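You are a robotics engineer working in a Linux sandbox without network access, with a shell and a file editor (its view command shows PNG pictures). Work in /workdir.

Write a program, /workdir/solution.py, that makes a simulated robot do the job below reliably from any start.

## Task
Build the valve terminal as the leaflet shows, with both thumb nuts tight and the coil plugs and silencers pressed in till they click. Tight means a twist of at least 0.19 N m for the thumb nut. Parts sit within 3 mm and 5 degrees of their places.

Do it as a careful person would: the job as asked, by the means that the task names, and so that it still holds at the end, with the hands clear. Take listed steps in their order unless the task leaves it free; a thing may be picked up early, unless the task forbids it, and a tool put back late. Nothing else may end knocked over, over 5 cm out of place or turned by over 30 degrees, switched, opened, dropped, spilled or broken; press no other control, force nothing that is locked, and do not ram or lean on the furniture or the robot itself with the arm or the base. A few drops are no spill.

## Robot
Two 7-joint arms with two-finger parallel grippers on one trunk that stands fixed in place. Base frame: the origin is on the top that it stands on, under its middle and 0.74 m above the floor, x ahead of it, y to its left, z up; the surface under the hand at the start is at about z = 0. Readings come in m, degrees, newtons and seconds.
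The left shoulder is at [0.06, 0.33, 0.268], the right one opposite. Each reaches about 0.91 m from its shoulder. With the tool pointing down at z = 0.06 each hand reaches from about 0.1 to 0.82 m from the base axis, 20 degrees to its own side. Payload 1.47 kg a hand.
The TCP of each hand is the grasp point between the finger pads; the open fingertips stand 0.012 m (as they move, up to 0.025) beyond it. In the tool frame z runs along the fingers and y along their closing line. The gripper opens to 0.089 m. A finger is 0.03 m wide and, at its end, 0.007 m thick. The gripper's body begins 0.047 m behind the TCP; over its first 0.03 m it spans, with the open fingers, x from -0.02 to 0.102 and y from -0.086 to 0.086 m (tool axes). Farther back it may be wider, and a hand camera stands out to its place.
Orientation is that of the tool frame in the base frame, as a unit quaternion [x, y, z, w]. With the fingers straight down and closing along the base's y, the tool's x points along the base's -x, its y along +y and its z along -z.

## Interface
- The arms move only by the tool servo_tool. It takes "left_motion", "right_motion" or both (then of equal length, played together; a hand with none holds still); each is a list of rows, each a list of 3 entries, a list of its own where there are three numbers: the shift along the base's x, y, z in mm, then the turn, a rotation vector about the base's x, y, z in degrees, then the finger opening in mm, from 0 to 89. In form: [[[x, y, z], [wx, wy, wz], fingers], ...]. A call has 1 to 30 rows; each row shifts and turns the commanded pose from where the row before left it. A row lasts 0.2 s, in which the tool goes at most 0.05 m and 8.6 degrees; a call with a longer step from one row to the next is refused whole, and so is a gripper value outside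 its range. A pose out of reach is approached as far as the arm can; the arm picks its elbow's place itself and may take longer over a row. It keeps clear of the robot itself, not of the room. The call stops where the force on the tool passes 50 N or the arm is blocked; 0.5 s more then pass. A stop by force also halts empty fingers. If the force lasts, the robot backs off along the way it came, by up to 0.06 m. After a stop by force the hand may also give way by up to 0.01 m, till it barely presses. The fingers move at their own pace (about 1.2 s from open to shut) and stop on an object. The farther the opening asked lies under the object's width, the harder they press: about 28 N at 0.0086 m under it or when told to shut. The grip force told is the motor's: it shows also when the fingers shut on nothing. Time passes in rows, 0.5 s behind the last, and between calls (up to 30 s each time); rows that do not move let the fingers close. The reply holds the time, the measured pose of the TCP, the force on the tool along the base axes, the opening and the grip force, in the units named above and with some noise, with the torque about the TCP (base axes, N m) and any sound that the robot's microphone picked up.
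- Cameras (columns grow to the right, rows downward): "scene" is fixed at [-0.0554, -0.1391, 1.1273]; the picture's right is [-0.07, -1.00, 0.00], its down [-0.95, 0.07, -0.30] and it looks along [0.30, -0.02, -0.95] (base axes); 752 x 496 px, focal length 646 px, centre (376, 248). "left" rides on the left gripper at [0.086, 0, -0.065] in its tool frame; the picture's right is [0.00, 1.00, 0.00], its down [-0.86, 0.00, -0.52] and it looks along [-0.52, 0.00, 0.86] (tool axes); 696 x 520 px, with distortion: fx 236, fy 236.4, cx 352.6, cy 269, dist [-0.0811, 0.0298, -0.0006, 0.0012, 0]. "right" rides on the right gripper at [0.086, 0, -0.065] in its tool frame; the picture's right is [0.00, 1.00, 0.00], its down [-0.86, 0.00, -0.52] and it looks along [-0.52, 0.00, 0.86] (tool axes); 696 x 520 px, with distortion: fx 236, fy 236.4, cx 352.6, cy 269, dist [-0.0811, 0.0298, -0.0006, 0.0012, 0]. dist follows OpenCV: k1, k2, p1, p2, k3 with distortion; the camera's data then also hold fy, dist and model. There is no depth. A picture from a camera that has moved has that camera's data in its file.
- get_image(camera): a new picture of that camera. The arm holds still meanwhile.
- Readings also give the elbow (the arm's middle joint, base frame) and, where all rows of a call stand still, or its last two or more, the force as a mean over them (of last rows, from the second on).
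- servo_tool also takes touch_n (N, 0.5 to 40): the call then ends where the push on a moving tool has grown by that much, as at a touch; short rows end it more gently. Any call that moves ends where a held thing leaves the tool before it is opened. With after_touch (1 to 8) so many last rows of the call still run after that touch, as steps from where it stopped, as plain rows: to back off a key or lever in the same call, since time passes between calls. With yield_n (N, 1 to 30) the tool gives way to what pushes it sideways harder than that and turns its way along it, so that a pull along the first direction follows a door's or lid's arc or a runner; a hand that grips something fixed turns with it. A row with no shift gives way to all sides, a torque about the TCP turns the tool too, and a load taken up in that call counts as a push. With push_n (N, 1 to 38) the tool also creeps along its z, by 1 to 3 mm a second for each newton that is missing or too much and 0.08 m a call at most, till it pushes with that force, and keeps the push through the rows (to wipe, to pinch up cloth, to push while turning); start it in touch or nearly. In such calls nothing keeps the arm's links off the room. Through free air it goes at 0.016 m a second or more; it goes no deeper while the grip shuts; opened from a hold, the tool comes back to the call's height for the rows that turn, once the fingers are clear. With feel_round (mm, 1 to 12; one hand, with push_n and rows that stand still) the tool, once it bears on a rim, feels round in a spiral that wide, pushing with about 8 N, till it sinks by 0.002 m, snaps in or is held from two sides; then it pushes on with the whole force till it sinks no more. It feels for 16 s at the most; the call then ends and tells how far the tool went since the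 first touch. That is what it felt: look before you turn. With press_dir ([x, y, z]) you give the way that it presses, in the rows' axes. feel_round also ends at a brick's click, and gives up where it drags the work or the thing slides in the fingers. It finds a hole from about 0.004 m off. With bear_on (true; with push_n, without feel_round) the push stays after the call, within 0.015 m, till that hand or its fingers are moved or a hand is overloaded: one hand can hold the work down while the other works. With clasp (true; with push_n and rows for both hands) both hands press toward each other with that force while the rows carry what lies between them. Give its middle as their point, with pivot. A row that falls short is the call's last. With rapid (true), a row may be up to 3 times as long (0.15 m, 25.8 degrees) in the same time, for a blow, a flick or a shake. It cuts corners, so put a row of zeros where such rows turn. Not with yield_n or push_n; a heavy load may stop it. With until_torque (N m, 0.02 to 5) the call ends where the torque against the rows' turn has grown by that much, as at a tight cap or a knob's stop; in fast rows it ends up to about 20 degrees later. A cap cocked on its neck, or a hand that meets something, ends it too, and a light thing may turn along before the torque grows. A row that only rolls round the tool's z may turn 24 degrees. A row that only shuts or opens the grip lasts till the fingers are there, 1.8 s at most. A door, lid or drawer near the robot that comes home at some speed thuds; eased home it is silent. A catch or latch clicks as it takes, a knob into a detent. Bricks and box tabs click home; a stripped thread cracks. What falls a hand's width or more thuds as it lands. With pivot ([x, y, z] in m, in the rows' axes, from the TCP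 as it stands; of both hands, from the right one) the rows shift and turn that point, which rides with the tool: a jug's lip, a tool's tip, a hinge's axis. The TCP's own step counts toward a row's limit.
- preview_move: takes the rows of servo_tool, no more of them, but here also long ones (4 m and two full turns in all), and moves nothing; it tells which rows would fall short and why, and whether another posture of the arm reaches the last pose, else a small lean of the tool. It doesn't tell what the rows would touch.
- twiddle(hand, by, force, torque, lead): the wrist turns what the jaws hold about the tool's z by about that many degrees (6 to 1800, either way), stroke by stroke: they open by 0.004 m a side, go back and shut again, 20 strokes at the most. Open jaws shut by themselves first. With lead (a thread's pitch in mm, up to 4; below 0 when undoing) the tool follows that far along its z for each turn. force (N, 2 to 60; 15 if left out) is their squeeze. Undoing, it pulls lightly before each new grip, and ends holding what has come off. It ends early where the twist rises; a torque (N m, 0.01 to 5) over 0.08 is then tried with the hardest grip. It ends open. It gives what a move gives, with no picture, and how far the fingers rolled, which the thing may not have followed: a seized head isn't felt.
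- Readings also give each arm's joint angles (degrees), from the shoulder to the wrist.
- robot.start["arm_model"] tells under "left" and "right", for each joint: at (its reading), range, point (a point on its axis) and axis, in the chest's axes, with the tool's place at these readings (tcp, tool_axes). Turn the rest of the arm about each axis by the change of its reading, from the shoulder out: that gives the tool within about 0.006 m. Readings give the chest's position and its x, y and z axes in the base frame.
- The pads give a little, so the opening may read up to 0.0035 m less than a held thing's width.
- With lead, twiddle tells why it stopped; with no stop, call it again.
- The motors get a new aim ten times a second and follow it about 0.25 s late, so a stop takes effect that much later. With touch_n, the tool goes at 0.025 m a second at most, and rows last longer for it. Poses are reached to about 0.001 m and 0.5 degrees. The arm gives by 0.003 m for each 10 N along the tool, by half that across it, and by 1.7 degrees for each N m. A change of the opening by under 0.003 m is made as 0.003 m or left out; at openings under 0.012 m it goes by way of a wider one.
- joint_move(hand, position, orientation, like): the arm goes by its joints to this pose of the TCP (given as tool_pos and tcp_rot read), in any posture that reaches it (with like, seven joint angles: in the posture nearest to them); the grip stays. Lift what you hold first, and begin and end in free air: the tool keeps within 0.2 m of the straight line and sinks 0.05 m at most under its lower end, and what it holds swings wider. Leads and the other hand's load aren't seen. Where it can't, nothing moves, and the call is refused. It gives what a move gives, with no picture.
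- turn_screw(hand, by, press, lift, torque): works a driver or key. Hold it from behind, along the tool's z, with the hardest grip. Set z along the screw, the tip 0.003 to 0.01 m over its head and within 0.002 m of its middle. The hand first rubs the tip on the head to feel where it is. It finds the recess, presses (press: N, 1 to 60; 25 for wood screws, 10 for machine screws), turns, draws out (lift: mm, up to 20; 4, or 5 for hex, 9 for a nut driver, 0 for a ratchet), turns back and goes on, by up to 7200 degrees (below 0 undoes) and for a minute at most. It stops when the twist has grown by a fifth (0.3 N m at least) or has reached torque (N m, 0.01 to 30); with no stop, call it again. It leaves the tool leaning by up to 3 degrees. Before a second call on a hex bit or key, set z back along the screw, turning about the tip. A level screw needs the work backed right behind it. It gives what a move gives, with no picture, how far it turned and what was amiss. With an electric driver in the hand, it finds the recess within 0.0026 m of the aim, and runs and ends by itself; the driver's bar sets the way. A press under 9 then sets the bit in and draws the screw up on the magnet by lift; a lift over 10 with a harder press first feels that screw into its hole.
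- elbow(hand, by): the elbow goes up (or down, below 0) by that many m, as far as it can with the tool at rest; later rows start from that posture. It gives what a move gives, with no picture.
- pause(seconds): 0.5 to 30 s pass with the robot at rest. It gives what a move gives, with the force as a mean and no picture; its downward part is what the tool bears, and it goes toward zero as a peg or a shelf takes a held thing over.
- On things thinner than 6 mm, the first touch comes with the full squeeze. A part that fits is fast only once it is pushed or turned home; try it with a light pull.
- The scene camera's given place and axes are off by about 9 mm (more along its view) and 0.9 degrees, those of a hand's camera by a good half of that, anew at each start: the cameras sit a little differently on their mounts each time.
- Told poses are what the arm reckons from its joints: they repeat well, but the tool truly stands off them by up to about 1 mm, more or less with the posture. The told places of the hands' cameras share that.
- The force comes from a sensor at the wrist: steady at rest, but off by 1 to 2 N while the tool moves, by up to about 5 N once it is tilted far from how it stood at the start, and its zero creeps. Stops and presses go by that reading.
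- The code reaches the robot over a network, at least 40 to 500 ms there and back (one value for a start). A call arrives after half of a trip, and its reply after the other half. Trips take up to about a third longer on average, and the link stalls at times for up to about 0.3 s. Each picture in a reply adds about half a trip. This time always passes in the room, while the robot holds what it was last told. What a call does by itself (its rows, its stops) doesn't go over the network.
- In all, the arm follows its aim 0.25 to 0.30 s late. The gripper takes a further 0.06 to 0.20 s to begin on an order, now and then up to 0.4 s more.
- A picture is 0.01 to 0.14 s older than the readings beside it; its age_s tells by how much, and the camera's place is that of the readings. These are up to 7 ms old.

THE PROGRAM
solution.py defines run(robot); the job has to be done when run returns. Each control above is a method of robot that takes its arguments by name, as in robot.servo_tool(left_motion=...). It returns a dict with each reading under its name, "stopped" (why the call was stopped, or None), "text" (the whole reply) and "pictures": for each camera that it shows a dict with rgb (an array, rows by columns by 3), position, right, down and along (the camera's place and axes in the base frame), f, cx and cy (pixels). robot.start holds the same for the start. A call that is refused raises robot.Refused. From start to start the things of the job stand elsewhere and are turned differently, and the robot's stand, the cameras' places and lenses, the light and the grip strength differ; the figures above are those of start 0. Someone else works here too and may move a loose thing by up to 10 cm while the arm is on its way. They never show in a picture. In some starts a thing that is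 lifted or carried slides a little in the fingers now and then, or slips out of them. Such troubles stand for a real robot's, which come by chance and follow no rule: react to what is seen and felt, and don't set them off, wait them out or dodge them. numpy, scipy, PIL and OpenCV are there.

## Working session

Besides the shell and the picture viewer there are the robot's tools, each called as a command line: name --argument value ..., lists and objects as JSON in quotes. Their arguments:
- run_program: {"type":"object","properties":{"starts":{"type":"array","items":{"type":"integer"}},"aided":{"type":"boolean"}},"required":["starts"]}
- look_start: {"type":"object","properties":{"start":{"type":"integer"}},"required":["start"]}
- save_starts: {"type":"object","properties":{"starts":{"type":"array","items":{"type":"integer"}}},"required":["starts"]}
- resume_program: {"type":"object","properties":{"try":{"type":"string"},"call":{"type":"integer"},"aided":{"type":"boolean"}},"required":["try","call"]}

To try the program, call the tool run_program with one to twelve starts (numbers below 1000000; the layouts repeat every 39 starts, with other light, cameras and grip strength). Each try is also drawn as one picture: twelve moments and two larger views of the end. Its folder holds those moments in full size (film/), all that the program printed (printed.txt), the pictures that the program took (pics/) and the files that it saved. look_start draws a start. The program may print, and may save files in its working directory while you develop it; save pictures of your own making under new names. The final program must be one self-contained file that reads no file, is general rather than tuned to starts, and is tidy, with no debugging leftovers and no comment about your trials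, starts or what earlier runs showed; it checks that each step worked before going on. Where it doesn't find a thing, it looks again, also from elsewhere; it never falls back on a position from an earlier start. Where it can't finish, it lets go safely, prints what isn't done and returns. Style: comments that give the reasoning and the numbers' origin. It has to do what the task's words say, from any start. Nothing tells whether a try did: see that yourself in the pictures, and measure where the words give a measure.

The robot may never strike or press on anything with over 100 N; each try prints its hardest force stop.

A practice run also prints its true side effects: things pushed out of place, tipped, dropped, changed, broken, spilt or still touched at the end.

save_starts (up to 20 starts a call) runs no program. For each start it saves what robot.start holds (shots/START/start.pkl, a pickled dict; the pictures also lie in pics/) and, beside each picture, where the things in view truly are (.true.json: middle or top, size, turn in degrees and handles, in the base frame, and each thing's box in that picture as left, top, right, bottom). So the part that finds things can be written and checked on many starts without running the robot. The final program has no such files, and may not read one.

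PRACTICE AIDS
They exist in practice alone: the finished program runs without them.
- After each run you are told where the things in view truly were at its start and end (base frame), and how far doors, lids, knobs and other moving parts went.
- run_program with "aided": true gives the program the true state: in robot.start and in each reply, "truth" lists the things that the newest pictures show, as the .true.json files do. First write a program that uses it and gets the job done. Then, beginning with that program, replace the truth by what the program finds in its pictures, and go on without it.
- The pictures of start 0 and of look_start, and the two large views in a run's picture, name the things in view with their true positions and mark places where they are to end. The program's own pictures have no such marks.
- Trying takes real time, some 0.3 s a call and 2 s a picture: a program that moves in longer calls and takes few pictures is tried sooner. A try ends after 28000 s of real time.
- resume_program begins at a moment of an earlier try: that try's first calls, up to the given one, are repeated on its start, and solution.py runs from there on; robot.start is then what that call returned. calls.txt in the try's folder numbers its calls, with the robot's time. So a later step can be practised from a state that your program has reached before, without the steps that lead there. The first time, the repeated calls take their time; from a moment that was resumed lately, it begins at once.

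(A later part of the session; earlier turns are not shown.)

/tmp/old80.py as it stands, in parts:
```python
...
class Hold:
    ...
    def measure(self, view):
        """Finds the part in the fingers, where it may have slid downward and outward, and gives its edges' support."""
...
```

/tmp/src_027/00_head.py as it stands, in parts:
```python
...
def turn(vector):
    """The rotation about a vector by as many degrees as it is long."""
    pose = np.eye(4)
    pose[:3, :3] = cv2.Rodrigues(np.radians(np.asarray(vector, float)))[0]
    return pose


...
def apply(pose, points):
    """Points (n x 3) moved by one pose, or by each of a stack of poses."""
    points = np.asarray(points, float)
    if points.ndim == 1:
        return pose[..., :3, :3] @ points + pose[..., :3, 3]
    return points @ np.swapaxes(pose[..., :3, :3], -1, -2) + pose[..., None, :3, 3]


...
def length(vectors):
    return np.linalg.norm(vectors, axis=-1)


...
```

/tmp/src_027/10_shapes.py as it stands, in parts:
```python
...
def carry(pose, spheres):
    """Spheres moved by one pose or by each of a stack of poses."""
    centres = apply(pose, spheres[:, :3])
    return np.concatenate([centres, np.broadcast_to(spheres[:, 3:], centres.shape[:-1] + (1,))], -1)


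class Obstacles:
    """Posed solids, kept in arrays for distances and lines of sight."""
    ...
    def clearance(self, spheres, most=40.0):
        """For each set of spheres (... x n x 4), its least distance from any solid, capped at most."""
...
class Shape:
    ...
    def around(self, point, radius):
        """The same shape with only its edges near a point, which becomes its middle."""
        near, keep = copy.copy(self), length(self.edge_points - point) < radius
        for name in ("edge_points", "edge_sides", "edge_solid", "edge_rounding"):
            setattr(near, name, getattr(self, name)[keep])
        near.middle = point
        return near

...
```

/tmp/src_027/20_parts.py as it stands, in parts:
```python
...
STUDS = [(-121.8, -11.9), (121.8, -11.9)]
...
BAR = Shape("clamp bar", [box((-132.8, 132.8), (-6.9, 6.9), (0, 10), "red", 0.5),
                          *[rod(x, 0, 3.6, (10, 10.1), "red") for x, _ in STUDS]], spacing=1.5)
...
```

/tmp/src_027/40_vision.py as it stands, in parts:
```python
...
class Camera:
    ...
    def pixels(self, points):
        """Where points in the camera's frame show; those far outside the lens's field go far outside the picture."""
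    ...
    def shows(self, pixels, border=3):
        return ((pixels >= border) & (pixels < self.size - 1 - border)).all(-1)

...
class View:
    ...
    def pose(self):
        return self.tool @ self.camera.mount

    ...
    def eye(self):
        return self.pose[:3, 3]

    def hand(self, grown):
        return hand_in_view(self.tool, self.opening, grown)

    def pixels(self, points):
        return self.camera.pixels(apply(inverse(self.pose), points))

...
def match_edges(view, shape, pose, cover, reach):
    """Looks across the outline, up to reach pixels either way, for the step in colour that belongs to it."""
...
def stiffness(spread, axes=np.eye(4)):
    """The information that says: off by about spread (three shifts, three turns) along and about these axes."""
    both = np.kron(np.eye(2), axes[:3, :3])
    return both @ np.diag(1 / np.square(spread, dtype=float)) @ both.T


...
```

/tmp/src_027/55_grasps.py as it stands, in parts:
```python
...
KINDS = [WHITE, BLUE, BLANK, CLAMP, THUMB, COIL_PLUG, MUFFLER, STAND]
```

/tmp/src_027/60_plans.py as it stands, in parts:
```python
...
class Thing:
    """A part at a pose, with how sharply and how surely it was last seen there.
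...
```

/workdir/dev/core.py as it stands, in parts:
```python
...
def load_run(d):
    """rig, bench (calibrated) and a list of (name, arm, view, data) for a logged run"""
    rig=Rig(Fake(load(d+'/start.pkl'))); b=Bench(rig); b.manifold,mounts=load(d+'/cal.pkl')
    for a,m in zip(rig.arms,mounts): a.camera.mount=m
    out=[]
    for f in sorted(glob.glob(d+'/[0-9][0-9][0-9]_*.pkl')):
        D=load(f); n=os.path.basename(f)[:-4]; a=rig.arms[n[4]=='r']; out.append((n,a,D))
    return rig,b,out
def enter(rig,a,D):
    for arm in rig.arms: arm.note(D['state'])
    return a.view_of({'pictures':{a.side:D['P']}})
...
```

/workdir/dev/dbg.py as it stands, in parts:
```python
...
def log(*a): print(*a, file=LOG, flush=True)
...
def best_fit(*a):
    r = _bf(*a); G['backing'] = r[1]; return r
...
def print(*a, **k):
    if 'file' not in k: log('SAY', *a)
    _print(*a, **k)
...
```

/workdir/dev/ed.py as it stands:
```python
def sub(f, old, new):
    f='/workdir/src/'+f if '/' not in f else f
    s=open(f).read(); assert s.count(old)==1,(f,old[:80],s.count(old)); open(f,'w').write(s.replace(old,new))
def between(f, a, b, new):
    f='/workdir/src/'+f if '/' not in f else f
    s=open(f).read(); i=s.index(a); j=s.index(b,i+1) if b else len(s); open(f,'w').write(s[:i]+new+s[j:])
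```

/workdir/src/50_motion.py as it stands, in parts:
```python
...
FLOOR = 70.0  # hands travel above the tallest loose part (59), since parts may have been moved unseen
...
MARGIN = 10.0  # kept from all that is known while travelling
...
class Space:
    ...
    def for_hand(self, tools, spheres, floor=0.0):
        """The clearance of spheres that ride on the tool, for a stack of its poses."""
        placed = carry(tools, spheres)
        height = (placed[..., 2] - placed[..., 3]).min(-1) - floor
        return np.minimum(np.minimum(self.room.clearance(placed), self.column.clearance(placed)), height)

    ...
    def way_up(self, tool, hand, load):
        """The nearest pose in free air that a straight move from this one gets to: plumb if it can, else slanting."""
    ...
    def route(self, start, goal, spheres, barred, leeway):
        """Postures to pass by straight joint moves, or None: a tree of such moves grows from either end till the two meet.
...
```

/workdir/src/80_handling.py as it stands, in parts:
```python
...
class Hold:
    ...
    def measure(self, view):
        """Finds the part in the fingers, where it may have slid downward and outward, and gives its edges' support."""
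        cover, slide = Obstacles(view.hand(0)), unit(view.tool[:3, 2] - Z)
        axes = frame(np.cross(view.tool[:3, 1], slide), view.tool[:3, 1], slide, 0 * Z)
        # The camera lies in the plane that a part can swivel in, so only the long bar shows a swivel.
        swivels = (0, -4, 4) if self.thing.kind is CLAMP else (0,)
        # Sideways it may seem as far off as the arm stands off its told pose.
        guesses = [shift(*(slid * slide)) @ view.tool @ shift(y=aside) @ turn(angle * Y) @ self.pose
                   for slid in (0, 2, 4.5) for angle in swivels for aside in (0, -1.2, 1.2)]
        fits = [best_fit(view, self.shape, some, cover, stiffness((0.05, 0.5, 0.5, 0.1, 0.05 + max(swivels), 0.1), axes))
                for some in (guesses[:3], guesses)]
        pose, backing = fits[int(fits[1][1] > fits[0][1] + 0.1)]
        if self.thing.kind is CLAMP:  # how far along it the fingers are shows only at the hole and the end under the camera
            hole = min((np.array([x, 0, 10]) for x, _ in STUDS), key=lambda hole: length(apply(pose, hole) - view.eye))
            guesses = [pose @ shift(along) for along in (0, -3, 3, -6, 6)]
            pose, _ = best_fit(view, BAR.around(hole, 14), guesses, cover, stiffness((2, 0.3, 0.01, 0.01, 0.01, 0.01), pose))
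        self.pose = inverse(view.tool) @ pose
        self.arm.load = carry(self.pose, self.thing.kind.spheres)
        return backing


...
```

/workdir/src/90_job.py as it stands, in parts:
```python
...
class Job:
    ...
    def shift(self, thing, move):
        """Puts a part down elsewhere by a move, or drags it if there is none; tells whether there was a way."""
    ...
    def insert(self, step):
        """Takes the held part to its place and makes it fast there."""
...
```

```bash
cd /workdir; export OMP_NUM_THREADS=1; cat > dev/t66.py <<'E'
from core import *
import re
KK={k.name:k for k in KINDS}
g=dict(globals()); exec(open('/tmp/old80.py').read(),g); Old=g['Hold']
for run in sys.argv[1:]:
    d='runs/'+run; L=open(d+'/log.txt').read(); rig,b,out=load_run(d); prev=None
    names=re.findall(r'PIC (\d+_.) by (?:aim|set_down)',L)
    for n,a,D in out:
        if n not in names or int(n[:3])-1==prev or not D['hold'] or D['hold'][0]!='clamp bar': continue
        prev=int(n[:3]); v=enter(rig,a,D); res=[]
        tr=[1000*np.array(u['centre']) for u in D['truth'] if 'bar' in u['name']]
        h=Old.__new__(Old); h.thing=Thing(KK[D['hold'][0]],np.eye(4)); h.shape=h.thing.kind.shape; h.arm=a; h.pose=D['hold'][1]
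        bk=h.measure(v); pose=v.tool@h.pose; cover=Obstacles(v.hand(0))
        hole = min((np.array([x, 0, 10]) for x, _ in STUDS), key=lambda hole: length(apply(pose, hole) - v.eye))
        S=BAR.around(hole,14)
        for along in (0,-3,3,-6,6):
            P,s=best_fit(v,S,[pose@shift(along)],cover,stiffness((2, 0.3, 0.01, 0.01, 0.01, 0.01), pose))
            res.append('%5.1f/%.2f'%(((tr[0]-apply(P,h.shape.middle))@P[:3,:3])[0],s))
        m=match_edges(v,S,pose,cover,2)
        print(run[-2:],n,'d %.0f n %d'%(length(apply(pose,hole)-v.eye),len(m.points)),'old %.1f'%((tr[0]-apply(pose,h.shape.middle))@pose[:3,:3])[0],*res,flush=True)
E
timeout 550 python dev/t66.py $(cd runs; ls -d 027_* 028_*) 2>&1 | tail -70
```

```text
39 039_r d 45 n 0 old 0.9   0.9/0.00   3.9/0.00  -2.1/0.00   6.9/0.40  -5.1/0.00
39 043_l d 80 n 52 old 0.9   0.6/0.98   3.8/0.66  -2.5/0.62   6.4/0.69  -4.5/0.52
45 053_l d 81 n 52 old -0.1  -0.1/1.00   2.8/0.62  -2.9/0.59   6.5/0.61  -6.1/0.47
46 044_r d 117 n 0 old -2.1  -2.1/0.00   0.9/0.00  -5.1/0.00   3.9/0.00  -8.1/0.00
47 040_l d 48 n 8 old 1.5   1.5/0.80   4.6/0.86  -1.5/0.40   7.6/0.67  -4.5/0.00
47 044_l d 88 n 52 old 0.1  -0.3/0.96   3.0/0.65  -2.8/0.64   6.3/0.64  -5.5/0.55
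48 052_r d 105 n 0 old 1.6   1.6/0.00   4.6/0.00  -1.4/0.00   7.6/0.00  -4.4/0.00
49 048_r d 111 n 0 old 2.1   2.1/0.00   5.1/0.00  -0.9/0.00   8.1/0.00  -3.9/0.00
53 062_r d 78 n 52 old 0.2   0.5/0.98   3.5/0.61  -2.7/0.60   6.5/0.61  -5.4/0.50
54 046_l d 94 n 51 old 2.6   2.4/0.96   2.6/0.94   2.2/0.96   8.1/0.64  -4.1/0.72
54 050_l d 78 n 52 old -0.2  -0.3/0.71   2.8/0.59  -3.1/0.66   5.6/0.63  -6.1/0.52
55 049_r d 116 n 0 old 0.4   0.4/0.00   3.4/0.00  -2.6/0.00   6.4/0.00  -5.6/0.00
56 040_l d 86 n 52 old -0.7  -0.7/0.94   1.8/0.64  -3.5/0.58   5.5/0.64  -6.6/0.51
57 046_r d 108 n 0 old -0.3  -0.3/0.00   2.7/0.00  -3.3/0.00   5.7/0.00  -6.3/0.00
58 038_r d 110 n 0 old -0.4  -0.4/0.00   2.6/0.00  -3.4/0.00   5.6/0.00  -6.4/0.00
40 051_l d 66 n 52 old -0.4  -0.5/0.98   2.5/0.59  -3.1/0.61   5.9/0.63  -6.6/0.50
41 049_l d 106 n 42 old 0.2   0.3/1.00   3.0/0.61  -1.2/0.79   6.2/0.61  -5.8/0.62
41 053_l d 90 n 49 old -1.2  -1.2/1.00   2.1/0.64  -4.5/0.54   4.6/0.60  -7.1/0.48
42 050_r d 79 n 52 old 0.6   0.9/0.62   3.4/0.64  -1.6/1.00   6.5/0.63  -5.8/0.54
42 052_r d 77 n 52 old 0.4   0.8/0.62   3.1/0.60  -1.8/0.94   6.3/0.61  -5.4/0.59
42 054_r d 69 n 52 old 4.0   2.4/0.68   7.4/0.61   1.6/1.00   9.0/0.61  -2.1/0.56
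42 062_r d 78 n 52 old -1.7  -1.8/0.96   1.3/0.65  -4.8/0.62   4.3/0.60  -8.9/0.48
43 059_l d 78 n 52 old -0.7  -0.4/1.00   1.7/0.62  -3.7/0.62   5.4/0.63  -6.6/0.48
44 013_l d 87 n 51 old -1.3  -0.4/0.96   2.2/0.72  -4.1/0.73   4.7/0.52  -7.5/0.72
44 061_l d 82 n 52 old 0.9   0.3/1.00   4.1/0.61  -2.2/0.62   6.8/0.64  -5.4/0.50
50 048_r d 86 n 52 old -1.6  -1.3/1.00   1.7/0.69  -4.4/0.60   4.7/0.62  -8.4/0.51
51 038_r d 112 n 0 old 1.1   1.1/0.00   4.1/0.00  -1.9/0.00   7.1/0.00  -4.9/0.00
52 068_r d 111 n 0 old -0.2  -0.2/0.00   2.8/0.00  -3.2/0.00   5.8/0.00  -6.2/0.00
57 046_r d 109 n 0 old 0.3   0.3/0.00   3.3/0.00  -2.7/0.00   6.3/0.00  -5.7/0.00
92 039_l d 84 n 47 old 1.5   2.5/1.00   3.0/0.94  -1.2/0.79   8.0/0.68  -4.2/0.68
92 043_l d 70 n 52 old 4.0   3.7/0.60   6.8/0.64   0.6/0.69  10.1/0.59  -1.7/0.69
92 045_l d 68 n 52 old 3.6   3.0/0.61   6.6/0.66   0.3/0.68   9.5/0.58  -2.0/0.71
92 047_l d 66 n 52 old 4.4   4.8/0.60   7.4/0.66   1.1/0.71  10.3/0.59  -1.4/0.66
92 052_l d 70 n 52 old 1.7   1.8/0.58   4.7/0.62  -1.3/0.98   7.6/0.62  -4.2/0.60
93 065_l d 94 n 47 old -0.1   0.2/0.98   0.4/0.98  -0.2/0.96   5.4/0.64  -5.9/0.72
93 072_l d 81 n 52 old 0.7   0.5/0.98   3.8/0.64  -1.4/0.74   7.0/0.65  -5.3/0.51
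94 055_r d 107 n 0 old 0.2   0.2/0.00   3.2/0.00  -2.8/0.00   6.2/0.00  -5.8/0.00
```

```bash
cd /workdir; export OMP_NUM_THREADS=1; python - <<'E'
import sys; sys.path.insert(0,'dev')
from ed import *
sub('80_handling.py','''            guesses = [pose @ shift(along) for along in (0, -3, 3, -6, 6)]
            pose, _ = best_fit(view, BAR.around(hole, 14), guesses, cover, stiffness((2, 0.3, 0.01, 0.01, 0.01, 0.01), pose))
''','''            guesses = [pose @ shift(along) for along in sorted(np.linspace(-6, 6, 9), key=abs)]
            better, share = best_fit(view, BAR.around(hole, 14), guesses, cover, stiffness((2, 0.3, 0.01, 0.01, 0.01, 0.01), pose))
            if share > 0.88 and view.shows(view.pixels(apply(pose, hole)), 20):  # the long edges alone make two thirds
                pose = better
''')
E
timeout 550 python dev/t65.py $(cd runs; ls -d 027_* 028_*) 2>&1 | tail -70
```

```text
39 039_r eye x 111 [ 0.9  1.9 -0.2] [ 0.9  1.9 -0.2]
39 043_l eye x 131 [ 0.9 -0.5 -0.2] [ 0.6 -0.5 -0.2]
45 053_l eye x 120 [-0.1  0.3 -2.1] [-0.1  0.3 -2.1]
46 044_r eye x -47 [-2.1  0.1 -2.1] [-2.1  0.1 -2.1]
47 040_l eye x 120 [ 1.5 -0.5 -0.8] [ 1.5 -0.5 -0.8]
47 044_l eye x 124 [ 0.1  0.2 -0.6] [-0.3  0.2 -0.6]
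48 052_r eye x -47 [ 1.6 -1.3 -0.8] [ 1.6 -1.3 -0.8]
49 048_r eye x -53 [ 2.1  0.7 -1.5] [ 2.1  0.7 -1.5]
53 062_r eye x 120 [0.2 1.6 0.6] [0.5 1.6 0.6]
54 046_l eye x 207 [2.6 0.7 0.2] [2.3 0.7 0.2]
54 050_l eye x 123 [-0.2  0.   0.4] [-1.1  0.1  0.4]
55 049_r eye x -50 [ 0.4 -1.5 -1.1] [ 0.4 -1.5 -1.1]
56 040_l eye x 124 [-0.7 -0.3 -0.8] [-0.7 -0.3 -0.8]
57 046_r eye x -53 [-0.3  0.4 -0.3] [-0.3  0.4 -0.3]
58 038_r eye x -54 [-0.4  0.7 -0.5] [-0.4  0.7 -0.5]
40 051_l eye x 117 [-0.4 -0.2 -0.8] [-0.5 -0.2 -0.8]
41 049_l eye x -178 [0.2 0.3 0.4] [0.3 0.2 0.4]
41 053_l eye x 123 [-1.2 -0.5 -0.2] [-1.2 -0.5 -0.2]
42 050_r eye x 120 [ 0.6 -2.2 -0.5] [-1.6 -2.2 -0.5]
42 052_r eye x 121 [ 0.4 -1.7  0.2] [-1.8 -1.6  0.2]
42 054_r eye x 126 [ 4.  -0.1 -1.8] [ 1.7 -0.1 -1.8]
42 062_r eye x 122 [-1.7 -1.7  0.2] [-1.8 -1.7  0.2]
43 059_l eye x 128 [-0.7 -0.1  0.4] [-0.4 -0.1  0.4]
44 013_l eye x -143 [-1.3 -0.4 -0.7] [-0.4 -0.4 -0.7]
44 061_l eye x 121 [0.9 0.7 0.6] [0.3 0.8 0.6]
50 048_r eye x 119 [-1.6 -0.  -0.4] [-1.3 -0.  -0.4]
51 038_r eye x -52 [ 1.1  0.2 -0.2] [ 1.1  0.2 -0.2]
52 068_r eye x -50 [-0.2 -0.4 -0.4] [-0.2 -0.4 -0.4]
57 046_r eye x -53 [ 0.3 -0.5 -0.3] [ 0.3 -0.5 -0.3]
92 039_l eye x -198 [1.5 0.2 0.8] [2.5 0.3 0.8]
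92 043_l eye x 116 [ 4.   0.  -0.1] [-0.6  0.  -0.1]
92 045_l eye x 117 [ 3.6 -0.1  0.6] [-0.9 -0.1  0.6]
92 047_l eye x 117 [ 4.4 -0.2  0.3] [-0.2 -0.1  0.3]
92 052_l eye x 117 [ 1.7 -0.1  0.4] [-1.3 -0.2  0.4]
93 065_l eye x -209 [-0.1 -0.3 -0.4] [ 0.2 -0.3 -0.4]
93 072_l eye x 122 [ 0.7 -0.6  0.1] [ 0.5 -0.6  0.1]
94 055_r eye x -49 [ 0.2 -0.9 -0.6] [ 0.2 -0.9 -0.6]
```

```bash
cd /workdir; cat src/30_robot.py; sed -n 1,200p src/55_grasps.py
```

```text
# ---------------------------------------------------------------- the robot's body

DOWN = np.diag([-1.0, 1.0, -1.0, 1.0])  # fingers down, the camera on the robot's side
WIDEST = 89.0
FINGER_HALF = 15.0


def tip_reach(opening):
    """How far the fingertips stand beyond the TCP: they swing on 55 mm links, 12 mm out when open, 25 at most."""
    return np.sqrt(55.0 ** 2 - (opening / 2 - 9.0) ** 2) - 29.8


def finger_solids(opening):
    """Both fingers with their knuckles in the tool frame, each with the sphere size that models it."""
    tip, inner = tip_reach(opening), opening / 2
    pieces = [(FINGER_HALF, 0, 7, -16, 0, 3.5), (FINGER_HALF + 1, 0, 13, -42, -16, 6.5),
              (18, 0, 20, -60, -40, 10), (12, 15, 50, -76, -52, 12)]
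    return [(box((-wide, wide), (side * (inner + near), side * (inner + far)), (tip + back, tip + front)), radius)
            for side in (-1, 1) for wide, near, far, back, front, radius in pieces]


def hand_in_view(tool, opening, grown):
    """The posed solids of a hand that its own camera sees."""
    solids = [solid for solid, _ in finger_solids(opening)] + [box((-26, 26), (-90, 90), (-100, -40))]
    return [(tool, solid._replace(half=solid.half + grown)) for solid in solids]


# The gripper's body and wrist, its camera with the stalk, and the box on its other side.
HAND_BODY = np.vstack([
    spheres_in(box((-24, 24), (-58, 58), (-100, -47)), 22), spheres_in(box((-35, 35), (-52, 52), (-160, -90)), 35),
    spheres_in(rod(0, 0, 44, (-280, -130)), 44), spheres_in(box((68, 106), (-19, 19), (-88, -47)), 15),
    [[45, 0, -115, 14], [65, 0, -100, 14]], spheres_in(box((-62, -28), (-24, 24), (-124, -74)), 14)])


HAND_HULL = np.array([[0, 0, -10, 62], [0, 0, -95, 75], [86, 0, -68, 34]], float)  # all of it, roughly


@functools.lru_cache
def hand_spheres(opening):
    corners = [(x, side * (opening / 2 + y), tip_reach(opening), 0)
               for x in (-FINGER_HALF, FINGER_HALF) for side in (-1, 1) for y in (0, 7)]
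    return np.vstack([spheres_in(solid, radius) for solid, radius in finger_solids(opening)] + [corners, HAND_BODY])


# The trunk: its round foot, the bracket on it, and the room that its mast takes up.
TRUNK = [rod(0, 0, 50, (0, 70)), box((-105, 62), (-32, 32), (55, 100)), box((-330, -20), (-45, 45), (90, 900))]


class Chain:
    """One arm's kinematics, from the model that the robot tells."""

    def __init__(self, model, chest):
        self.rest = np.array(model["at"])
        self.low, self.high = np.array(model["range"]).T
        self.points = apply(chest, 1000 * np.array(model["point"]))
        self.axes = unit(np.array(model["axis"]) @ chest[:3, :3].T)
        self.tool = chest @ frame(*model["tool_axes"], 1000 * np.array(model["tcp"]))
        self.cross = np.cross(np.eye(3), self.axes[:, None])
        self.shoulder = self.points[0]
        x, y, z = self.shoulder
        self.column = [rod(x, y, 66, (0, 16)), rod(x, y, 54, (0, z)), rod(x, y, 72, (z - 55, z + 55)),
                       box((x - 115, x), (y - 25, y + 25), (0, 50))]

    def links(self, joints):
        """How each of the seven links has moved from its told rest, for a stack of postures."""
        angle = np.radians(joints - self.rest)[..., None, None]
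        each = np.zeros(joints.shape + (4, 4))
        each[..., :3, :3] = np.eye(3) + np.sin(angle) * self.cross + (1 - np.cos(angle)) * (self.cross @ self.cross)
        each[..., :3, 3] = self.points - (each[..., :3, :3] @ self.points[..., None])[..., 0]
        each[..., 3, 3] = 1
        for k in range(1, 7):
            each[:, k] = each[:, k - 1] @ each[:, k]
        return each

    def joint_places(self, links):
        return (links[..., :3, :3] @ self.points[..., None])[..., 0] + links[..., :3, 3]

    def tool_poses(self, joints):
        return self.links(joints)[:, 6] @ self.tool

    def solve(self, targets, joints, steps, easing=0):
        """Damped least squares from a stack of postures; also tells which of them got there.

        In the first few steps, as many as easing says, the elbow swings to take joints away from their ends.
        """
        lever = 250.0  # mm that count as much as a radian
        for step in range(steps + 1):
            links = self.links(joints)
            tool = links[:, 6] @ self.tool
            error = difference(tool, np.broadcast_to(targets, tool.shape))
            arrived = (length(error[:, :3]) < 0.3) & (length(error[:, 3:]) < 0.1)
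            if step == steps or (arrived.all() and step >= easing):
                return joints, arrived
            error[:, 3:] = np.radians(error[:, 3:]) * lever
            axes = (links[..., :3, :3] @ self.axes[..., None])[..., 0]
            slope = np.concatenate([np.cross(axes, tool[:, None, :3, 3] - self.joint_places(links)), axes * lever], -1)
            normal = np.swapaxes(slope, 1, 2) @ slope + 60.0 * np.eye(6)
            wish = 0.7 * np.radians(np.clip(joints, self.low + 30, self.high - 30) - joints)[..., None] * (step < easing)
            change = np.degrees(wish + slope @ np.linalg.solve(normal, error[..., None] - np.swapaxes(slope, 1, 2) @ wish))[..., 0]
            joints = joints + change * np.minimum(1, 35 / np.maximum(np.abs(change).max(1), 1e-9))[:, None]

    def postures(self, target):
        """Postures all round the elbow's circle that reach a pose."""
        way = target[:3, 3] - self.shoulder
        bearing = np.degrees(np.arctan2(way[1], way[0]))
        sense = np.sign(self.axes[0, 2])  # the two arms count their roll joints in opposite senses
        seeds = np.array([[sense * (bearing + swing), -20 - 0.5 * abs(swing), -sense * swing, 135, roll, bend, 0.0]
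                          for swing in (-85, -65, -45, -25, -10, 0, 10, 25, 45, 65, 85)
                          for roll, bend in ((-sense * swing, 70), (90, 60), (-90, 60), (180 + sense * swing, -30))])
        tools = self.tool_poses(seeds)
        flange = (self.links(seeds)[:, 6, :3, :3] @ self.axes[6] * tools[:, :3, 2]).sum(1)
        seeds[:, 6] = flange * np.degrees(np.arctan2(tools[:, :3, 1] @ target[:3, 0], tools[:, :3, 0] @ target[:3, 0]))
        joints, arrived = self.solve(target, seeds, 22)
        joints = joints[arrived]
        twin = joints.copy()  # the shoulder reaches the same place bent the other way
        twin[:, [0, 2]] += 180
        twin[:, 1] *= -1
        middle = (self.low + self.high) / 2
        joints = (np.vstack([joints, twin]) - middle + 180) % 360 - 180 + middle
        cramped = joints[np.abs(self.slack(joints)) < 25]
        if len(cramped):
            eased, arrived = self.solve(target, cramped, 12, easing=8)
            joints = np.vstack([joints, eased[arrived]])
        return joints[self.slack(joints) > 0]

    def slack(self, joints):
        """How far the joint nearest to the end of its range is from it."""
        return np.minimum(joints - self.low, self.high - joints).min(-1)

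    def elbow_lean(self, joints):
        """By how many degrees the arm's plane leans from the upright."""
        places = self.joint_places(self.links(joints))
        normal = unit(np.cross(places[:, 3] - self.shoulder, places[:, 5] - self.shoulder))
        return np.degrees(np.arcsin(normal[:, 2]))

    def arm_spheres(self, joints):
        """Spheres round the links, from the upper arm (first five) by the forearm to the wrist (last three)."""
        places = self.joint_places(self.links(joints))
        layout = [(1, 2, 0.45, 62), (1, 2, 0.7, 62), (2, 3, 0.0, 65), (2, 3, 1.0, 85), (3, 4, 0.25, 75),
                  (3, 4, 0.5, 65), (3, 4, 0.75, 65), (3, 4, 1.0, 72)]
        return np.stack([np.column_stack([places[:, a] + part * (places[:, b] - places[:, a]), np.full(len(places), r)])
                         for a, b, part, r in layout], 1)


# ---------------------------------------------------------------- how the parts can be held and how they lie

Grasp = namedtuple("Grasp", "tool width cost")  # the tool's pose in the part's frame
TIP_GAP = 1.8  # left between a fingertip and what the part rests on


def pinch(tip, way, closing, width, costs=(0, 0)):
    """The two grasps whose fingertips point this way and end at tip: the camera may be on either side."""
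    way = unit(np.asarray(way, float))
    return [Grasp(frame(np.cross(y, way), y, way, tip - way * tip_reach(width)), width, cost)
            for y, cost in zip((closing, -closing), costs)]


def slanted(corner, slant, width, cost):
    """A grasp for a part that lies on its -y side and is to stand up, the fingers slant degrees from upright at first.

    The fingertips' lowest corner then is at this (y, z) of the part. The camera has to be on the upper side.
    """
    sine, cosine = np.sin(np.radians(slant)), np.cos(np.radians(slant))
    tip = np.r_[0, corner] + FINGER_HALF * np.array([0, sine, -cosine])
    return [grasp for grasp in pinch(tip, (0, -cosine, -sine), X, width, (cost, cost)) if grasp.tool[1, 0] > 0]


def all_round(solid, closing_axes, gap=TIP_GAP):
    """Grasps of a solid from twelve sides; the slanting ones can turn it from one face on to the next."""
    grasps = []
    for k, angle in itertools.product(closing_axes, np.radians(np.arange(0, 360, 30))):
        i, j = np.eye(3)[[(k + 1) % 3, (k + 2) % 3]]
        way, across = np.cos(angle) * i + np.sin(angle) * j, np.cos(angle) * j - np.sin(angle) * i
        # The fingertips' corners stay short of the faces that they point at.
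        deepest = np.minimum(solid.half - gap - FINGER_HALF * np.abs(across), 8)
        tip = solid.centre + np.sign(way) * (np.abs(way) > 0.1) * deepest
        grasps += pinch(tip, way, np.eye(3)[k], 2 * solid.half[k], [10 + 8 * abs(np.sin(2 * angle)) + solid.half[k] / 4] * 2)
    return grasps


def astride_bar(x, lean):
    """The grasps across the clamp bar at x, with the fingers leaning along it."""
    sine, cosine = np.sin(np.radians(lean)), np.cos(np.radians(lean))
    return pinch((x, 0, TIP_GAP + FINGER_HALF * abs(sine)), (sine, 0, -cosine), Y, 14, [10 + abs(x) / 4 + abs(lean) / 2] * 2)


def touches(lean):
    """Tool poses that set the shut fingertips on the origin: upright with their middle or an end, or leaning with an edge."""
    ways = [(0 * X, x, 0) for x in (0, -10, 10)] if not lean else [
        (lean * X, 0, 7), (-lean * X, 0, -7), (lean * Y, -FINGER_HALF, 0), (-lean * Y, FINGER_HALF, 0)]
    return [turn(yaw * Z) @ DOWN @ turn(tilt) @ shift(-x, -y, -tip_reach(0)) for yaw in range(0, 360, 30) for tilt, x, y in ways]


class Kind:
    """A sort of part: its shape, how many there are, the turns that leave it alike, the ways it can lie, and its grasps."""

    def __init__(self, shape, count, turns, rests, fitting, turning):
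        self.shape, self.name, self.count = shape, shape.name, count
        self.fitting, self.grasps = fitting, fitting + turning
        self.twins = np.array([shift(*shape.middle) @ turn(vector) @ shift(*-shape.middle) for vector in turns])
        self.spheres = np.vstack([spheres_in(solid, 7) for solid in shape.solids if solid.half.min() > 1])
        # Each rest has the part's body over the origin; the first is how it is laid out.
        body = max(shape.solids, key=lambda solid: solid.half.prod())
        tipped = [turn(vector) @ shift(*-body.centre) for vector in rests]
        self.rests = [raised(pose, -apply(pose, shape.edge_points)[:, 2].min()) for pose in tipped]

    def twin_near(self, pose, other):
        """Of the poses that look like this one, the one turned most like the other."""
        poses = pose @ self.twins
        return poses[(poses[:, :3, :3] * other[:3, :3]).sum((1, 2)).argmax()]

    def holds(self):
        """For each rest and each grasp, whether the hand keeps off the table."""
        placed = [carry(np.array(self.rests)[:, None] @ self.twins @ grasp.tool, hand_spheres(grasp.width)) for grasp in self.grasps]
        return np.column_stack([(spheres[..., 2] - spheres[..., 3]).min(-1).max(-1) > 0.4 for spheres in placed])

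    def turns_needed(self):
        """For each rest, how often a part has to be put down on another side before it can be fitted."""
        needed = np.where(self.holds[:, :len(self.fitting)].any(1), 0, 9)
        for _ in self.rests:
            needed = np.minimum(needed, np.where(self.holds @ self.holds.T, needed + 1, 9).min(1))
        return needed


def valve_kind(shape):
    # Between fitted neighbours the gap is 14 wide: the fingers' thin ends go between the bodies, ahead of the coils.
    fitting = pinch((0, -11, 16), -Z, X, 22, (12, 0))
    return Kind(shape, 2, [0 * Z], [0 * Z, 90 * Y, -90 * Y, -90 * X, 90 * X, 143 * X], fitting, all_round(shape.solids[0], (0, 1)))


QUARTERS = [90 * k * Z for k in range(4)]
ROUND = [15 * k * Z for k in range(24)]
WHITE, BLUE = valve_kind(WHITE_VALVE), valve_kind(BLUE_VALVE)
BLANK = Kind(BLOCK, 1, [0 * Z, 180 * Z], [0 * Z, 90 * Y, 90 * X, 180 * X], pinch((0, -11, 16), -Z, X, 22, (12, 0)),
             all_round(BLOCK.solids[0], (0, 1)))
# Behind the fitted bar only station 4 has no coil, so that is where a finger has room.
CLAMP = Kind(BAR, 1, [0 * Z, 180 * Z], [0 * Z], pinch((STATIONS[3], 0, TIP_GAP), -Z, Y, 14, (6, 0)),
             [grasp for x in (-90, -60, -20, 0, 20, 60, 90) for lean in (0, -25, 25, -50, 50) for grasp in astride_bar(x, lean)])
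# A nut can also lie tilted, on the rims of its hub and its knurl. The pads meet it only along a line, so they go deep.
THUMB = Kind(NUT, 2, ROUND, [0 * Z, 90 * X, 180 * X, 38 * X], pinch((0, 0, 3), -Z, Y, 24.6)[:1],
             all_round(NUT.bounds, (0,), gap=0.8) + pinch((0, -9, 8.5), -Y, Z, 17, (25, 25)))
# Where a lying plug or silencer has no room at its sides, it can be taken by its ends.
COIL_PLUG = Kind(PLUG, 4, QUARTERS, [90 * X, 0 * Z, 180 * X],
                 slanted((TIP_GAP - 9, 17), 55, 18, 0) + slanted((TIP_GAP - 9, 21), 45, 18, 3) + pinch((0, 0, 6), -Z, X, 18)[:1],
                 all_round(PLUG.solids[0], (0,)) + pinch((0, TIP_GAP - 9, 13.5), -Y, Z, 27, (25, 25)))
MUFFLER = Kind(SILENCER, 2, ROUND, [93 * X, 180 * X],
               slanted((TIP_GAP - 7.7, 33), 55, 15.4, 0) + slanted((TIP_GAP - 7.7, 37), 45, 15.4, 3),
               all_round(rod(0, 0, 7.7, (20.4, 49.5)), (0,)) + pinch((0, -5, 24.8), -Y, Z, 49.5, (25, 25)))
STAND = Kind(HOLDER, 1, [0 * Z, 180 * Z], [0 * Z], [], [])
KINDS = [WHITE, BLUE, BLANK, CLAMP, THUMB, COIL_PLUG, MUFFLER, STAND]
```

```bash
cd /workdir; sed -n 1,200p src/10_shapes.py; cat src/00_head.py; grep -n "way_up" -r src dev/*.py | cut -c1-150
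```

```text
# ---------------------------------------------------------------- colours and shapes

# Each material as the hand cameras show it, measured against the table so that light and camera drop out.
# Shade and glare change how bright and how saturated it looks, but not its hue. The columns are:
# hue, its scatter; log brightness and saturation in deep shade, and in glare; the saturation's scatter.
PALETTE = {"table": (39, 0.013, -0.60, 0.18, 0.22, 0.12, 0.020), "light": (39, 0.020, -0.80, 0.14, 0.50, -0.01, 0.035),
           "dark": (40, 0.025, -1.40, 0.13, 0.00, 0.00, 0.050), "black": (30, 0.040, -1.80, 0.14, -0.70, 0.00, 0.065),
           "brass": (42, 0.040, -1.00, 0.62, 0.50, 0.34, 0.120), "brown": (29, 0.020, -1.00, 0.68, -0.35, 0.48, 0.075),
           "orange": (23, 0.022, -1.20, 0.86, -0.05, 0.70, 0.130), "red": (-3, 0.060, -1.40, 1.10, -0.05, 0.85, 0.270),
           "blue": (-140, 0.040, -1.30, 0.60, -0.10, 0.65, 0.230), "glint": (55, 0.050, 0.25, 0.20, 0.70, 0.05, 0.150)}

# A box, or an upright rod, with rounded edges. Without a colour it only hides things and is in the way.
Solid = namedtuple("Solid", "is_rod centre half colour rounding")


def box(xs, ys, zs, colour=None, rounding=0.0):
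    low, high = np.sort([xs, ys, zs]).T.astype(float)
    return Solid(False, (low + high) / 2, (high - low) / 2, colour, rounding)


def rod(x, y, radius, zs, colour=None, rounding=0.0):
    return box((x - radius, x + radius), (y - radius, y + radius), zs, colour, rounding)._replace(is_rod=True)


def spheres_in(solid, radius):
    """Spheres (x, y, z, r) of at most this radius that fill a solid."""
    radius = min(radius, solid.half.min())
    reach = solid.half - radius
    lines = [np.linspace(-a, a, int(np.ceil(2 * a / (1.4 * radius) - 1e-6)) + 1) for a in reach]
    centres = np.array(list(itertools.product(*lines)))
    if solid.is_rod:
        centres[:, :2] *= np.minimum(1, reach[0] / np.maximum(length(centres[:, :2]), 1e-9))[:, None]
    return np.column_stack([centres + solid.centre, np.full(len(centres), radius)])


def carry(pose, spheres):
    """Spheres moved by one pose or by each of a stack of poses."""
    centres = apply(pose, spheres[:, :3])
    return np.concatenate([centres, np.broadcast_to(spheres[:, 3:], centres.shape[:-1] + (1,))], -1)


class Obstacles:
    """Posed solids, kept in arrays for distances and lines of sight."""

    def __init__(self, posed):
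        posed = list(posed)
        self.into = np.array([inverse(pose @ shift(*s.centre)) for pose, s in posed]).reshape(-1, 4, 4)
        self.centre = np.array([apply(pose, s.centre) for pose, s in posed]).reshape(-1, 3)
        self.half = np.array([s.half for _, s in posed]).reshape(-1, 3)
        self.is_rod = np.array([s.is_rod for _, s in posed], bool)
        self.extent = np.einsum("mji,mj->mi", np.abs(self.into[:, :3, :3]), self.half)

    def clearance(self, spheres, most=40.0):
        """For each set of spheres (... x n x 4), its least distance from any solid, capped at most."""
        flat = spheres.reshape(-1, 4)
        least = np.full(len(flat), most)
        low, high = flat[:, :3] - flat[:, 3:] - most, flat[:, :3] + flat[:, 3:] + most
        near = ((self.centre + self.extent > low.min(0)) & (self.centre - self.extent < high.max(0))).all(1)
        for k in np.flatnonzero(near):
            rows = np.flatnonzero(((high > self.centre[k] - self.extent[k])
                                   & (low < self.centre[k] + self.extent[k])).all(1))
            local = np.abs(apply(self.into[k], flat[rows, :3]))
            if self.is_rod[k]:
                local = np.column_stack([length(local[:, :2]), local[:, 2]])
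            beyond = local - self.half[k, 3 - local.shape[1]:]
            distance = length(np.maximum(beyond, 0)) + np.minimum(beyond.max(1), 0) - flat[rows, 3]
            least[rows] = np.minimum(least[rows], distance)
        return least.reshape(spheres.shape[:-1]).min(-1)

    def cast(self, eye, rays, grown=0.0, owners=-1):
        """How far each ray from the eye goes till it meets a solid (taken larger by grown) other than its owner, and which."""
        depth, struck = np.full(len(rays), np.inf), np.full(len(rays), -1)
        to_centre, radius = self.centre - eye, length(self.half + abs(grown))
        least = np.sqrt(np.maximum((to_centre ** 2).sum(1) - radius ** 2, 0)) - 1e9 * (length(to_centre) < radius)
        near = to_centre @ rays.T > least[:, None]
        for k in np.flatnonzero(near.any(1) & (self.half + grown > 0).all(1)):
            rows = np.flatnonzero(near[k] & (owners != k))
            start, half = apply(self.into[k], eye), self.half[k] + grown
            way = self.into[k, :3, :3] @ rays[rows].T + 1e-12
            first, second = (-half - start)[:, None] / way, (half - start)[:, None] / way
            enter, leave = np.minimum(first, second).max(0), np.maximum(first, second).min(0)
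            if self.is_rod[k]:
                square = (way[:2] ** 2).sum(0)
                middle = -(start[:2] @ way[:2]) / square
                root = np.sqrt(np.maximum(middle ** 2 - (start[:2] @ start[:2] - half[0] ** 2) / square, 0))
                enter, leave = np.maximum(enter, middle - root), np.minimum(leave, middle + root)
            nearer = (enter < leave) & (leave > 0) & (enter < depth[rows])
            depth[rows[nearer]], struck[rows[nearer]] = enter[nearer], k
        return depth, struck

    def hide(self, eye, points, grown=0.0, owners=-1):
        """Which points lie behind a solid, seen from the eye."""
        return self.cast(eye, unit(points - eye), grown, owners)[0] < length(points - eye) - 0.3


def steps_along(half, spacing):
    """Even steps from -half to half, none at the very ends."""
    count = max(1, round(2 * half / spacing)) if half > 0 else 0
    return (np.arange(count) + 0.5) * 2 * half / max(count, 1) - half


def lattice(count):
    """Points spread evenly, and in no rows, over the square from -1 to 1."""
    order = np.arange(max(1, round(count))) + 0.5
    return 2 * np.column_stack([order / len(order), order * 0.618034 % 1]) - 1


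def spoke(angle):
    return np.array([np.cos(angle), np.sin(angle), 0.0])


def edge_samples(solid, spacing):
    """Rows of a point on an edge and the normals of the two faces that meet there."""
    centre, half = solid.centre, solid.half
    clear = half - solid.rounding - 0.8  # the blur rounds off corners
    if solid.is_rod:  # its side counts as many narrow faces, so that two of their edges outline it
        radius, facet = half[0], np.pi / 24
        rims = [np.r_[centre + radius * spoke(a) + end * half[2] * Z, spoke(a), end * Z]
                for end in (-1, 1) for a in steps_along(np.pi, spacing / radius)]
        return rims + [np.r_[centre + radius * spoke(a) + t * Z, spoke(a - facet), spoke(a + facet)]
                       for a in steps_along(np.pi, 2 * facet) for t in steps_along(clear[2], spacing)]
    return [np.r_[centre + half * (first * a + second * b) + t * c, first * a, second * b]
            for a, b, c in ((X, Y, Z), (Y, Z, X), (Z, X, Y)) for first, second in itertools.product((-1, 1), repeat=2)
            for t in steps_along(clear @ c, spacing)]


def face_samples(solid, patch):
    """Rows of a point on a face and the face's normal times the area, about one patch, that the point stands for."""
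    centre, half = solid.centre, solid.half
    if solid.is_rod:
        radius, side, end = half[0], 4 * np.pi * half[0] * half[2], np.pi * half[0] ** 2
        round_it, on_it = lattice(side / patch), lattice(end / patch)
        rows = [np.r_[centre + radius * spoke(np.pi * v) + u * half[2] * Z, spoke(np.pi * v) * side / len(round_it)]
                for u, v in round_it]
        return rows + [np.r_[centre + radius * np.sqrt((u + 1) / 2) * spoke(np.pi * v) + way * half[2] * Z,
                             way * Z * end / len(on_it)] for way in (-1, 1) for u, v in on_it]
    rows = []
    for a, b, c in ((X, Y, Z), (Y, Z, X), (Z, X, Y)):
        area = 4 * (half @ a) * (half @ b)
        points = lattice(area / patch)
        rows += [np.r_[centre + half * (u * a + v * b + way * c), way * c * area / len(points)]
                 for way in (-1, 1) for u, v in points]
    return rows


BEARINGS = np.array([np.sqrt(1 - u * u) * spoke(np.pi * v) + u * Z for u, v in lattice(120)])  # all round a sphere


class Shape:
    """A rigid thing made of solids, with points along its edges and over its faces for matching pictures."""

    def __init__(self, name, solids, spacing=1.0):
        self.name, self.solids = name, solids
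        low = np.min([s.centre - s.half for s in solids], 0)
        high = np.max([s.centre + s.half for s in solids], 0)
        self.bounds = box(*zip(low, high))
        self.middle = self.bounds.centre
        self.own = Obstacles((np.eye(4), s) for s in solids)
        painted = [(index, solid) for index, solid in enumerate(solids) if solid.colour]

        edges = np.array([np.append(row, index) for index, solid in painted for row in edge_samples(solid, spacing)])
        self.edge_points, self.edge_sides = edges[:, :3], edges[:, 3:9].reshape(-1, 2, 3)
        self.edge_solid = edges[:, 9].astype(int)
        is_corner = (self.edge_sides[:, 0] * self.edge_sides[:, 1]).sum(1) < 0.5
        self.edge_rounding = np.array([solid.rounding for solid in solids])[self.edge_solid] * is_corner

        patch = sum(8 * solid.half @ np.roll(solid.half, 1) for _, solid in painted) / 450  # about that many points in all
        faces = [(row, list(PALETTE).index(solid.colour)) for _, solid in painted for row in face_samples(solid, patch)]
        rows, self.face_colours = map(np.array, zip(*faces))
        self.face_points, self.face_areas = rows[:, :3], rows[:, 3:]

    def around(self, point, radius):
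        """The same shape with only its edges near a point, which becomes its middle."""
        near, keep = copy.copy(self), length(self.edge_points - point) < radius
        for name in ("edge_points", "edge_sides", "edge_solid", "edge_rounding"):
            setattr(near, name, getattr(self, name)[keep])
        near.middle = point
        return near

    def _unhidden(self):
        lifted = self.face_points + 0.2 * unit(self.face_areas)
        return np.array([~self.own.hide(self.middle + 2000 * way, lifted) | (self.face_areas @ way < 0) for way in BEARINGS])

    def facing(self, eyes):
        """For some eyes in the shape's frame: each face point's area times the eye's height over its face; 0 if hidden."""
        over = eyes @ self.face_areas.T - (self.face_points * self.face_areas).sum(1)
        return over.clip(0) * self._unhidden[((eyes - self.middle) @ BEARINGS.T).argmax(1)]

    def outline(self, eye):
        """The visible outline of each solid from an eye in the shape's frame: points, outward ways, solids."""
        facing = (self.edge_sides @ eye - np.einsum("nsi,ni->ns", self.edge_sides, self.edge_points)) > 0
        rows = np.flatnonzero(facing[:, 0] != facing[:, 1])
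        points, sides = self.edge_points[rows], self.edge_sides[rows]
        outward = unit(np.cross(np.cross(sides[:, 0], sides[:, 1]), points - eye))
        outward *= np.sign((outward * sides.sum(1)).sum(1))[:, None]
        points = points + self.edge_rounding[rows, None] * (outward - sides.sum(1))
        seen = ~np.any([self.own.hide(eye, points + aside * outward - unit(points - eye), -0.05, self.edge_solid[rows])
                        for aside in (-0.3, 0.7)], 0)
        return points[seen], outward[seen], self.edge_solid[rows][seen], np.cross(sides[:, 0], sides[:, 1])[seen]
"""Builds the valve terminal of the leaflet with two arms and their hand cameras.

Lengths are millimetres, angles degrees, forces newtons; a pose is a 4 x 4 matrix.
"""
import contextlib
import copy
import functools
import itertools
from collections import Counter, namedtuple

import cv2
import numpy as np
from scipy.ndimage import uniform_filter
from scipy.optimize import least_squares
from scipy.spatial.transform import Rotation

X, Y, Z = np.eye(3)


class Setback(Exception):
    """A step did not work out; the caller may look again and try anew."""


# ---------------------------------------------------------------- poses

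def shift(x=0.0, y=0.0, z=0.0):
    pose = np.eye(4)
    pose[:3, 3] = x, y, z
    return pose


def turn(vector):
    """The rotation about a vector by as many degrees as it is long."""
    pose = np.eye(4)
    pose[:3, :3] = cv2.Rodrigues(np.radians(np.asarray(vector, float)))[0]
    return pose


def frame(x, y, z, origin):
    """The pose with these axes, made exactly square."""
    u, _, v = np.linalg.svd(np.column_stack([x, y, z]))
    pose = shift(*origin)
    pose[:3, :3] = u @ v
    return pose


def inverse(pose):
    back = np.eye(4)
    back[:3, :3] = pose[:3, :3].T
    back[:3, 3] = -pose[:3, 3] @ pose[:3, :3]
    return back


def apply(pose, points):
    """Points (n x 3) moved by one pose, or by each of a stack of poses."""
    points = np.asarray(points, float)
    if points.ndim == 1:
        return pose[..., :3, :3] @ points + pose[..., :3, 3]
    return points @ np.swapaxes(pose[..., :3, :3], -1, -2) + pose[..., None, :3, 3]


def difference(start, end):
    """The shift and the rotation vector, in base axes, from one pose to another."""
    spin = Rotation.from_matrix(end[..., :3, :3] @ np.swapaxes(start[..., :3, :3], -1, -2))
    return np.concatenate([end[..., :3, 3] - start[..., :3, 3], spin.as_rotvec(degrees=True)], -1)


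def moved(pose, step):
    """The pose after a step as difference() gives it."""
    result = turn(step[3:]) @ pose
    result[:3, 3] = pose[:3, 3] + step[:3]
    return result


def raised(pose, height):
    return shift(z=height) @ pose


def length(vectors):
    return np.linalg.norm(vectors, axis=-1)


def unit(vectors):
    return vectors / np.maximum(length(vectors), 1e-9)[..., None]


def heading(pose):
    """The angle of a pose's x axis about the vertical."""
    return np.degrees(np.arctan2(pose[1, 0], pose[0, 0]))


src/60_plans.py:108:            hover = space.way_up(above, hand_spheres(opening), load)
src/50_motion.py:37:    def way_up(self, tool, hand, load):
src/80_handling.py:164:            hover = space.way_up(above, hand, arm.load)
```

```bash
cd /workdir; export OMP_NUM_THREADS=1; python - <<'E'
import sys; sys.path.insert(0,'dev')
from ed import *
between('50_motion.py','    def way_up(','    def route(','''    def ways_up(self, tool, hand, load, part=()):
        """The nearest poses in free air that straight moves from this one get to: the plumb one, then slanting ones.

        They are open to the loaded hand, and also to the empty one while the part's posed solids stay behind.
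        """
        slants = [Z + 0.8 * turn(angle * Z)[:3, 0] for angle in range(0, 360, 45)]
        both, behind = np.vstack([hand, load]), Obstacles(part)
        for way in [Z] + sorted(slants, key=lambda slant: slant @ tool[:3, 2]):
            tools = np.array([shift(*(rise * way)) @ tool for rise in range(0, 130, 5)])
            room = self.for_hand(tools, hand)
            if way is not Z:
                room = np.minimum(self.for_hand(tools, both), behind.clearance(carry(tools, hand)))
            free = (np.minimum.accumulate(room) > 0.4) & (self.for_hand(tools, both, FLOOR - MARGIN) > MARGIN + 2)
            if free.any():
                yield tools[free.argmax()]

''')
E
sed -n 30,60p src/50_motion.py; grep -n "^ *56[3-6]" runs/028_start44/calls.txt | cut -c1-250; sed -n 1,40p dev/ed.py
```

```text
        own = length(links[:, :5, None, :3] - hand[:, None, :, :3]) - links[:, :5, None, 3] - hand[:, None, :, 3]
        return np.min([self.room.clearance(links), self.column.clearance(links[:, 5:]) + 35, own.min((1, 2)),
                       (links[..., 2] - links[..., 3]).min(-1) - FLOOR / 2], 0)

    def for_travel(self, joints, spheres):
        return np.minimum(self.for_hand(self.chain.tool_poses(joints), spheres, FLOOR - MARGIN), self.for_links(joints))

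    def ways_up(self, tool, hand, load, part=()):
        """The nearest poses in free air that straight moves from this one get to: the plumb one, then slanting ones.

        They are open to the loaded hand, and also to the empty one while the part's posed solids stay behind.
        """
        slants = [Z + 0.8 * turn(angle * Z)[:3, 0] for angle in range(0, 360, 45)]
        both, behind = np.vstack([hand, load]), Obstacles(part)
        for way in [Z] + sorted(slants, key=lambda slant: slant @ tool[:3, 2]):
            tools = np.array([shift(*(rise * way)) @ tool for rise in range(0, 130, 5)])
            room = self.for_hand(tools, hand)
            if way is not Z:
                room = np.minimum(self.for_hand(tools, both), behind.clearance(carry(tools, hand)))
            free = (np.minimum.accumulate(room) > 0.4) & (self.for_hand(tools, both, FLOOR - MARGIN) > MARGIN + 2)
            if free.any():
                yield tools[free.argmax()]

    def route(self, start, goal, spheres, barred, leeway):
        """Postures to pass by straight joint moves, or None: a tree of such moves grows from either end till the two meet.

        The tool strays no farther than the leeway from the box that its two ends span.
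        """
        ends = np.array([start, goal])
        tight, places = self.for_travel(ends, spheres) - 1.5, self.chain.tool_poses(ends)[:, :3, 3]

563:563 1453.6 s servo_tool
564:564 1454.6 s servo_tool
565:565 1456.8 s joint_move
566:566 1458.2 s servo_tool
def sub(f, old, new):
    f='/workdir/src/'+f if '/' not in f else f
    s=open(f).read(); assert s.count(old)==1,(f,old[:80],s.count(old)); open(f,'w').write(s.replace(old,new))
def between(f, a, b, new):
    f='/workdir/src/'+f if '/' not in f else f
    s=open(f).read(); i=s.index(a); j=s.index(b,i+1) if b else len(s); open(f,'w').write(s[:i]+new+s[j:])
```

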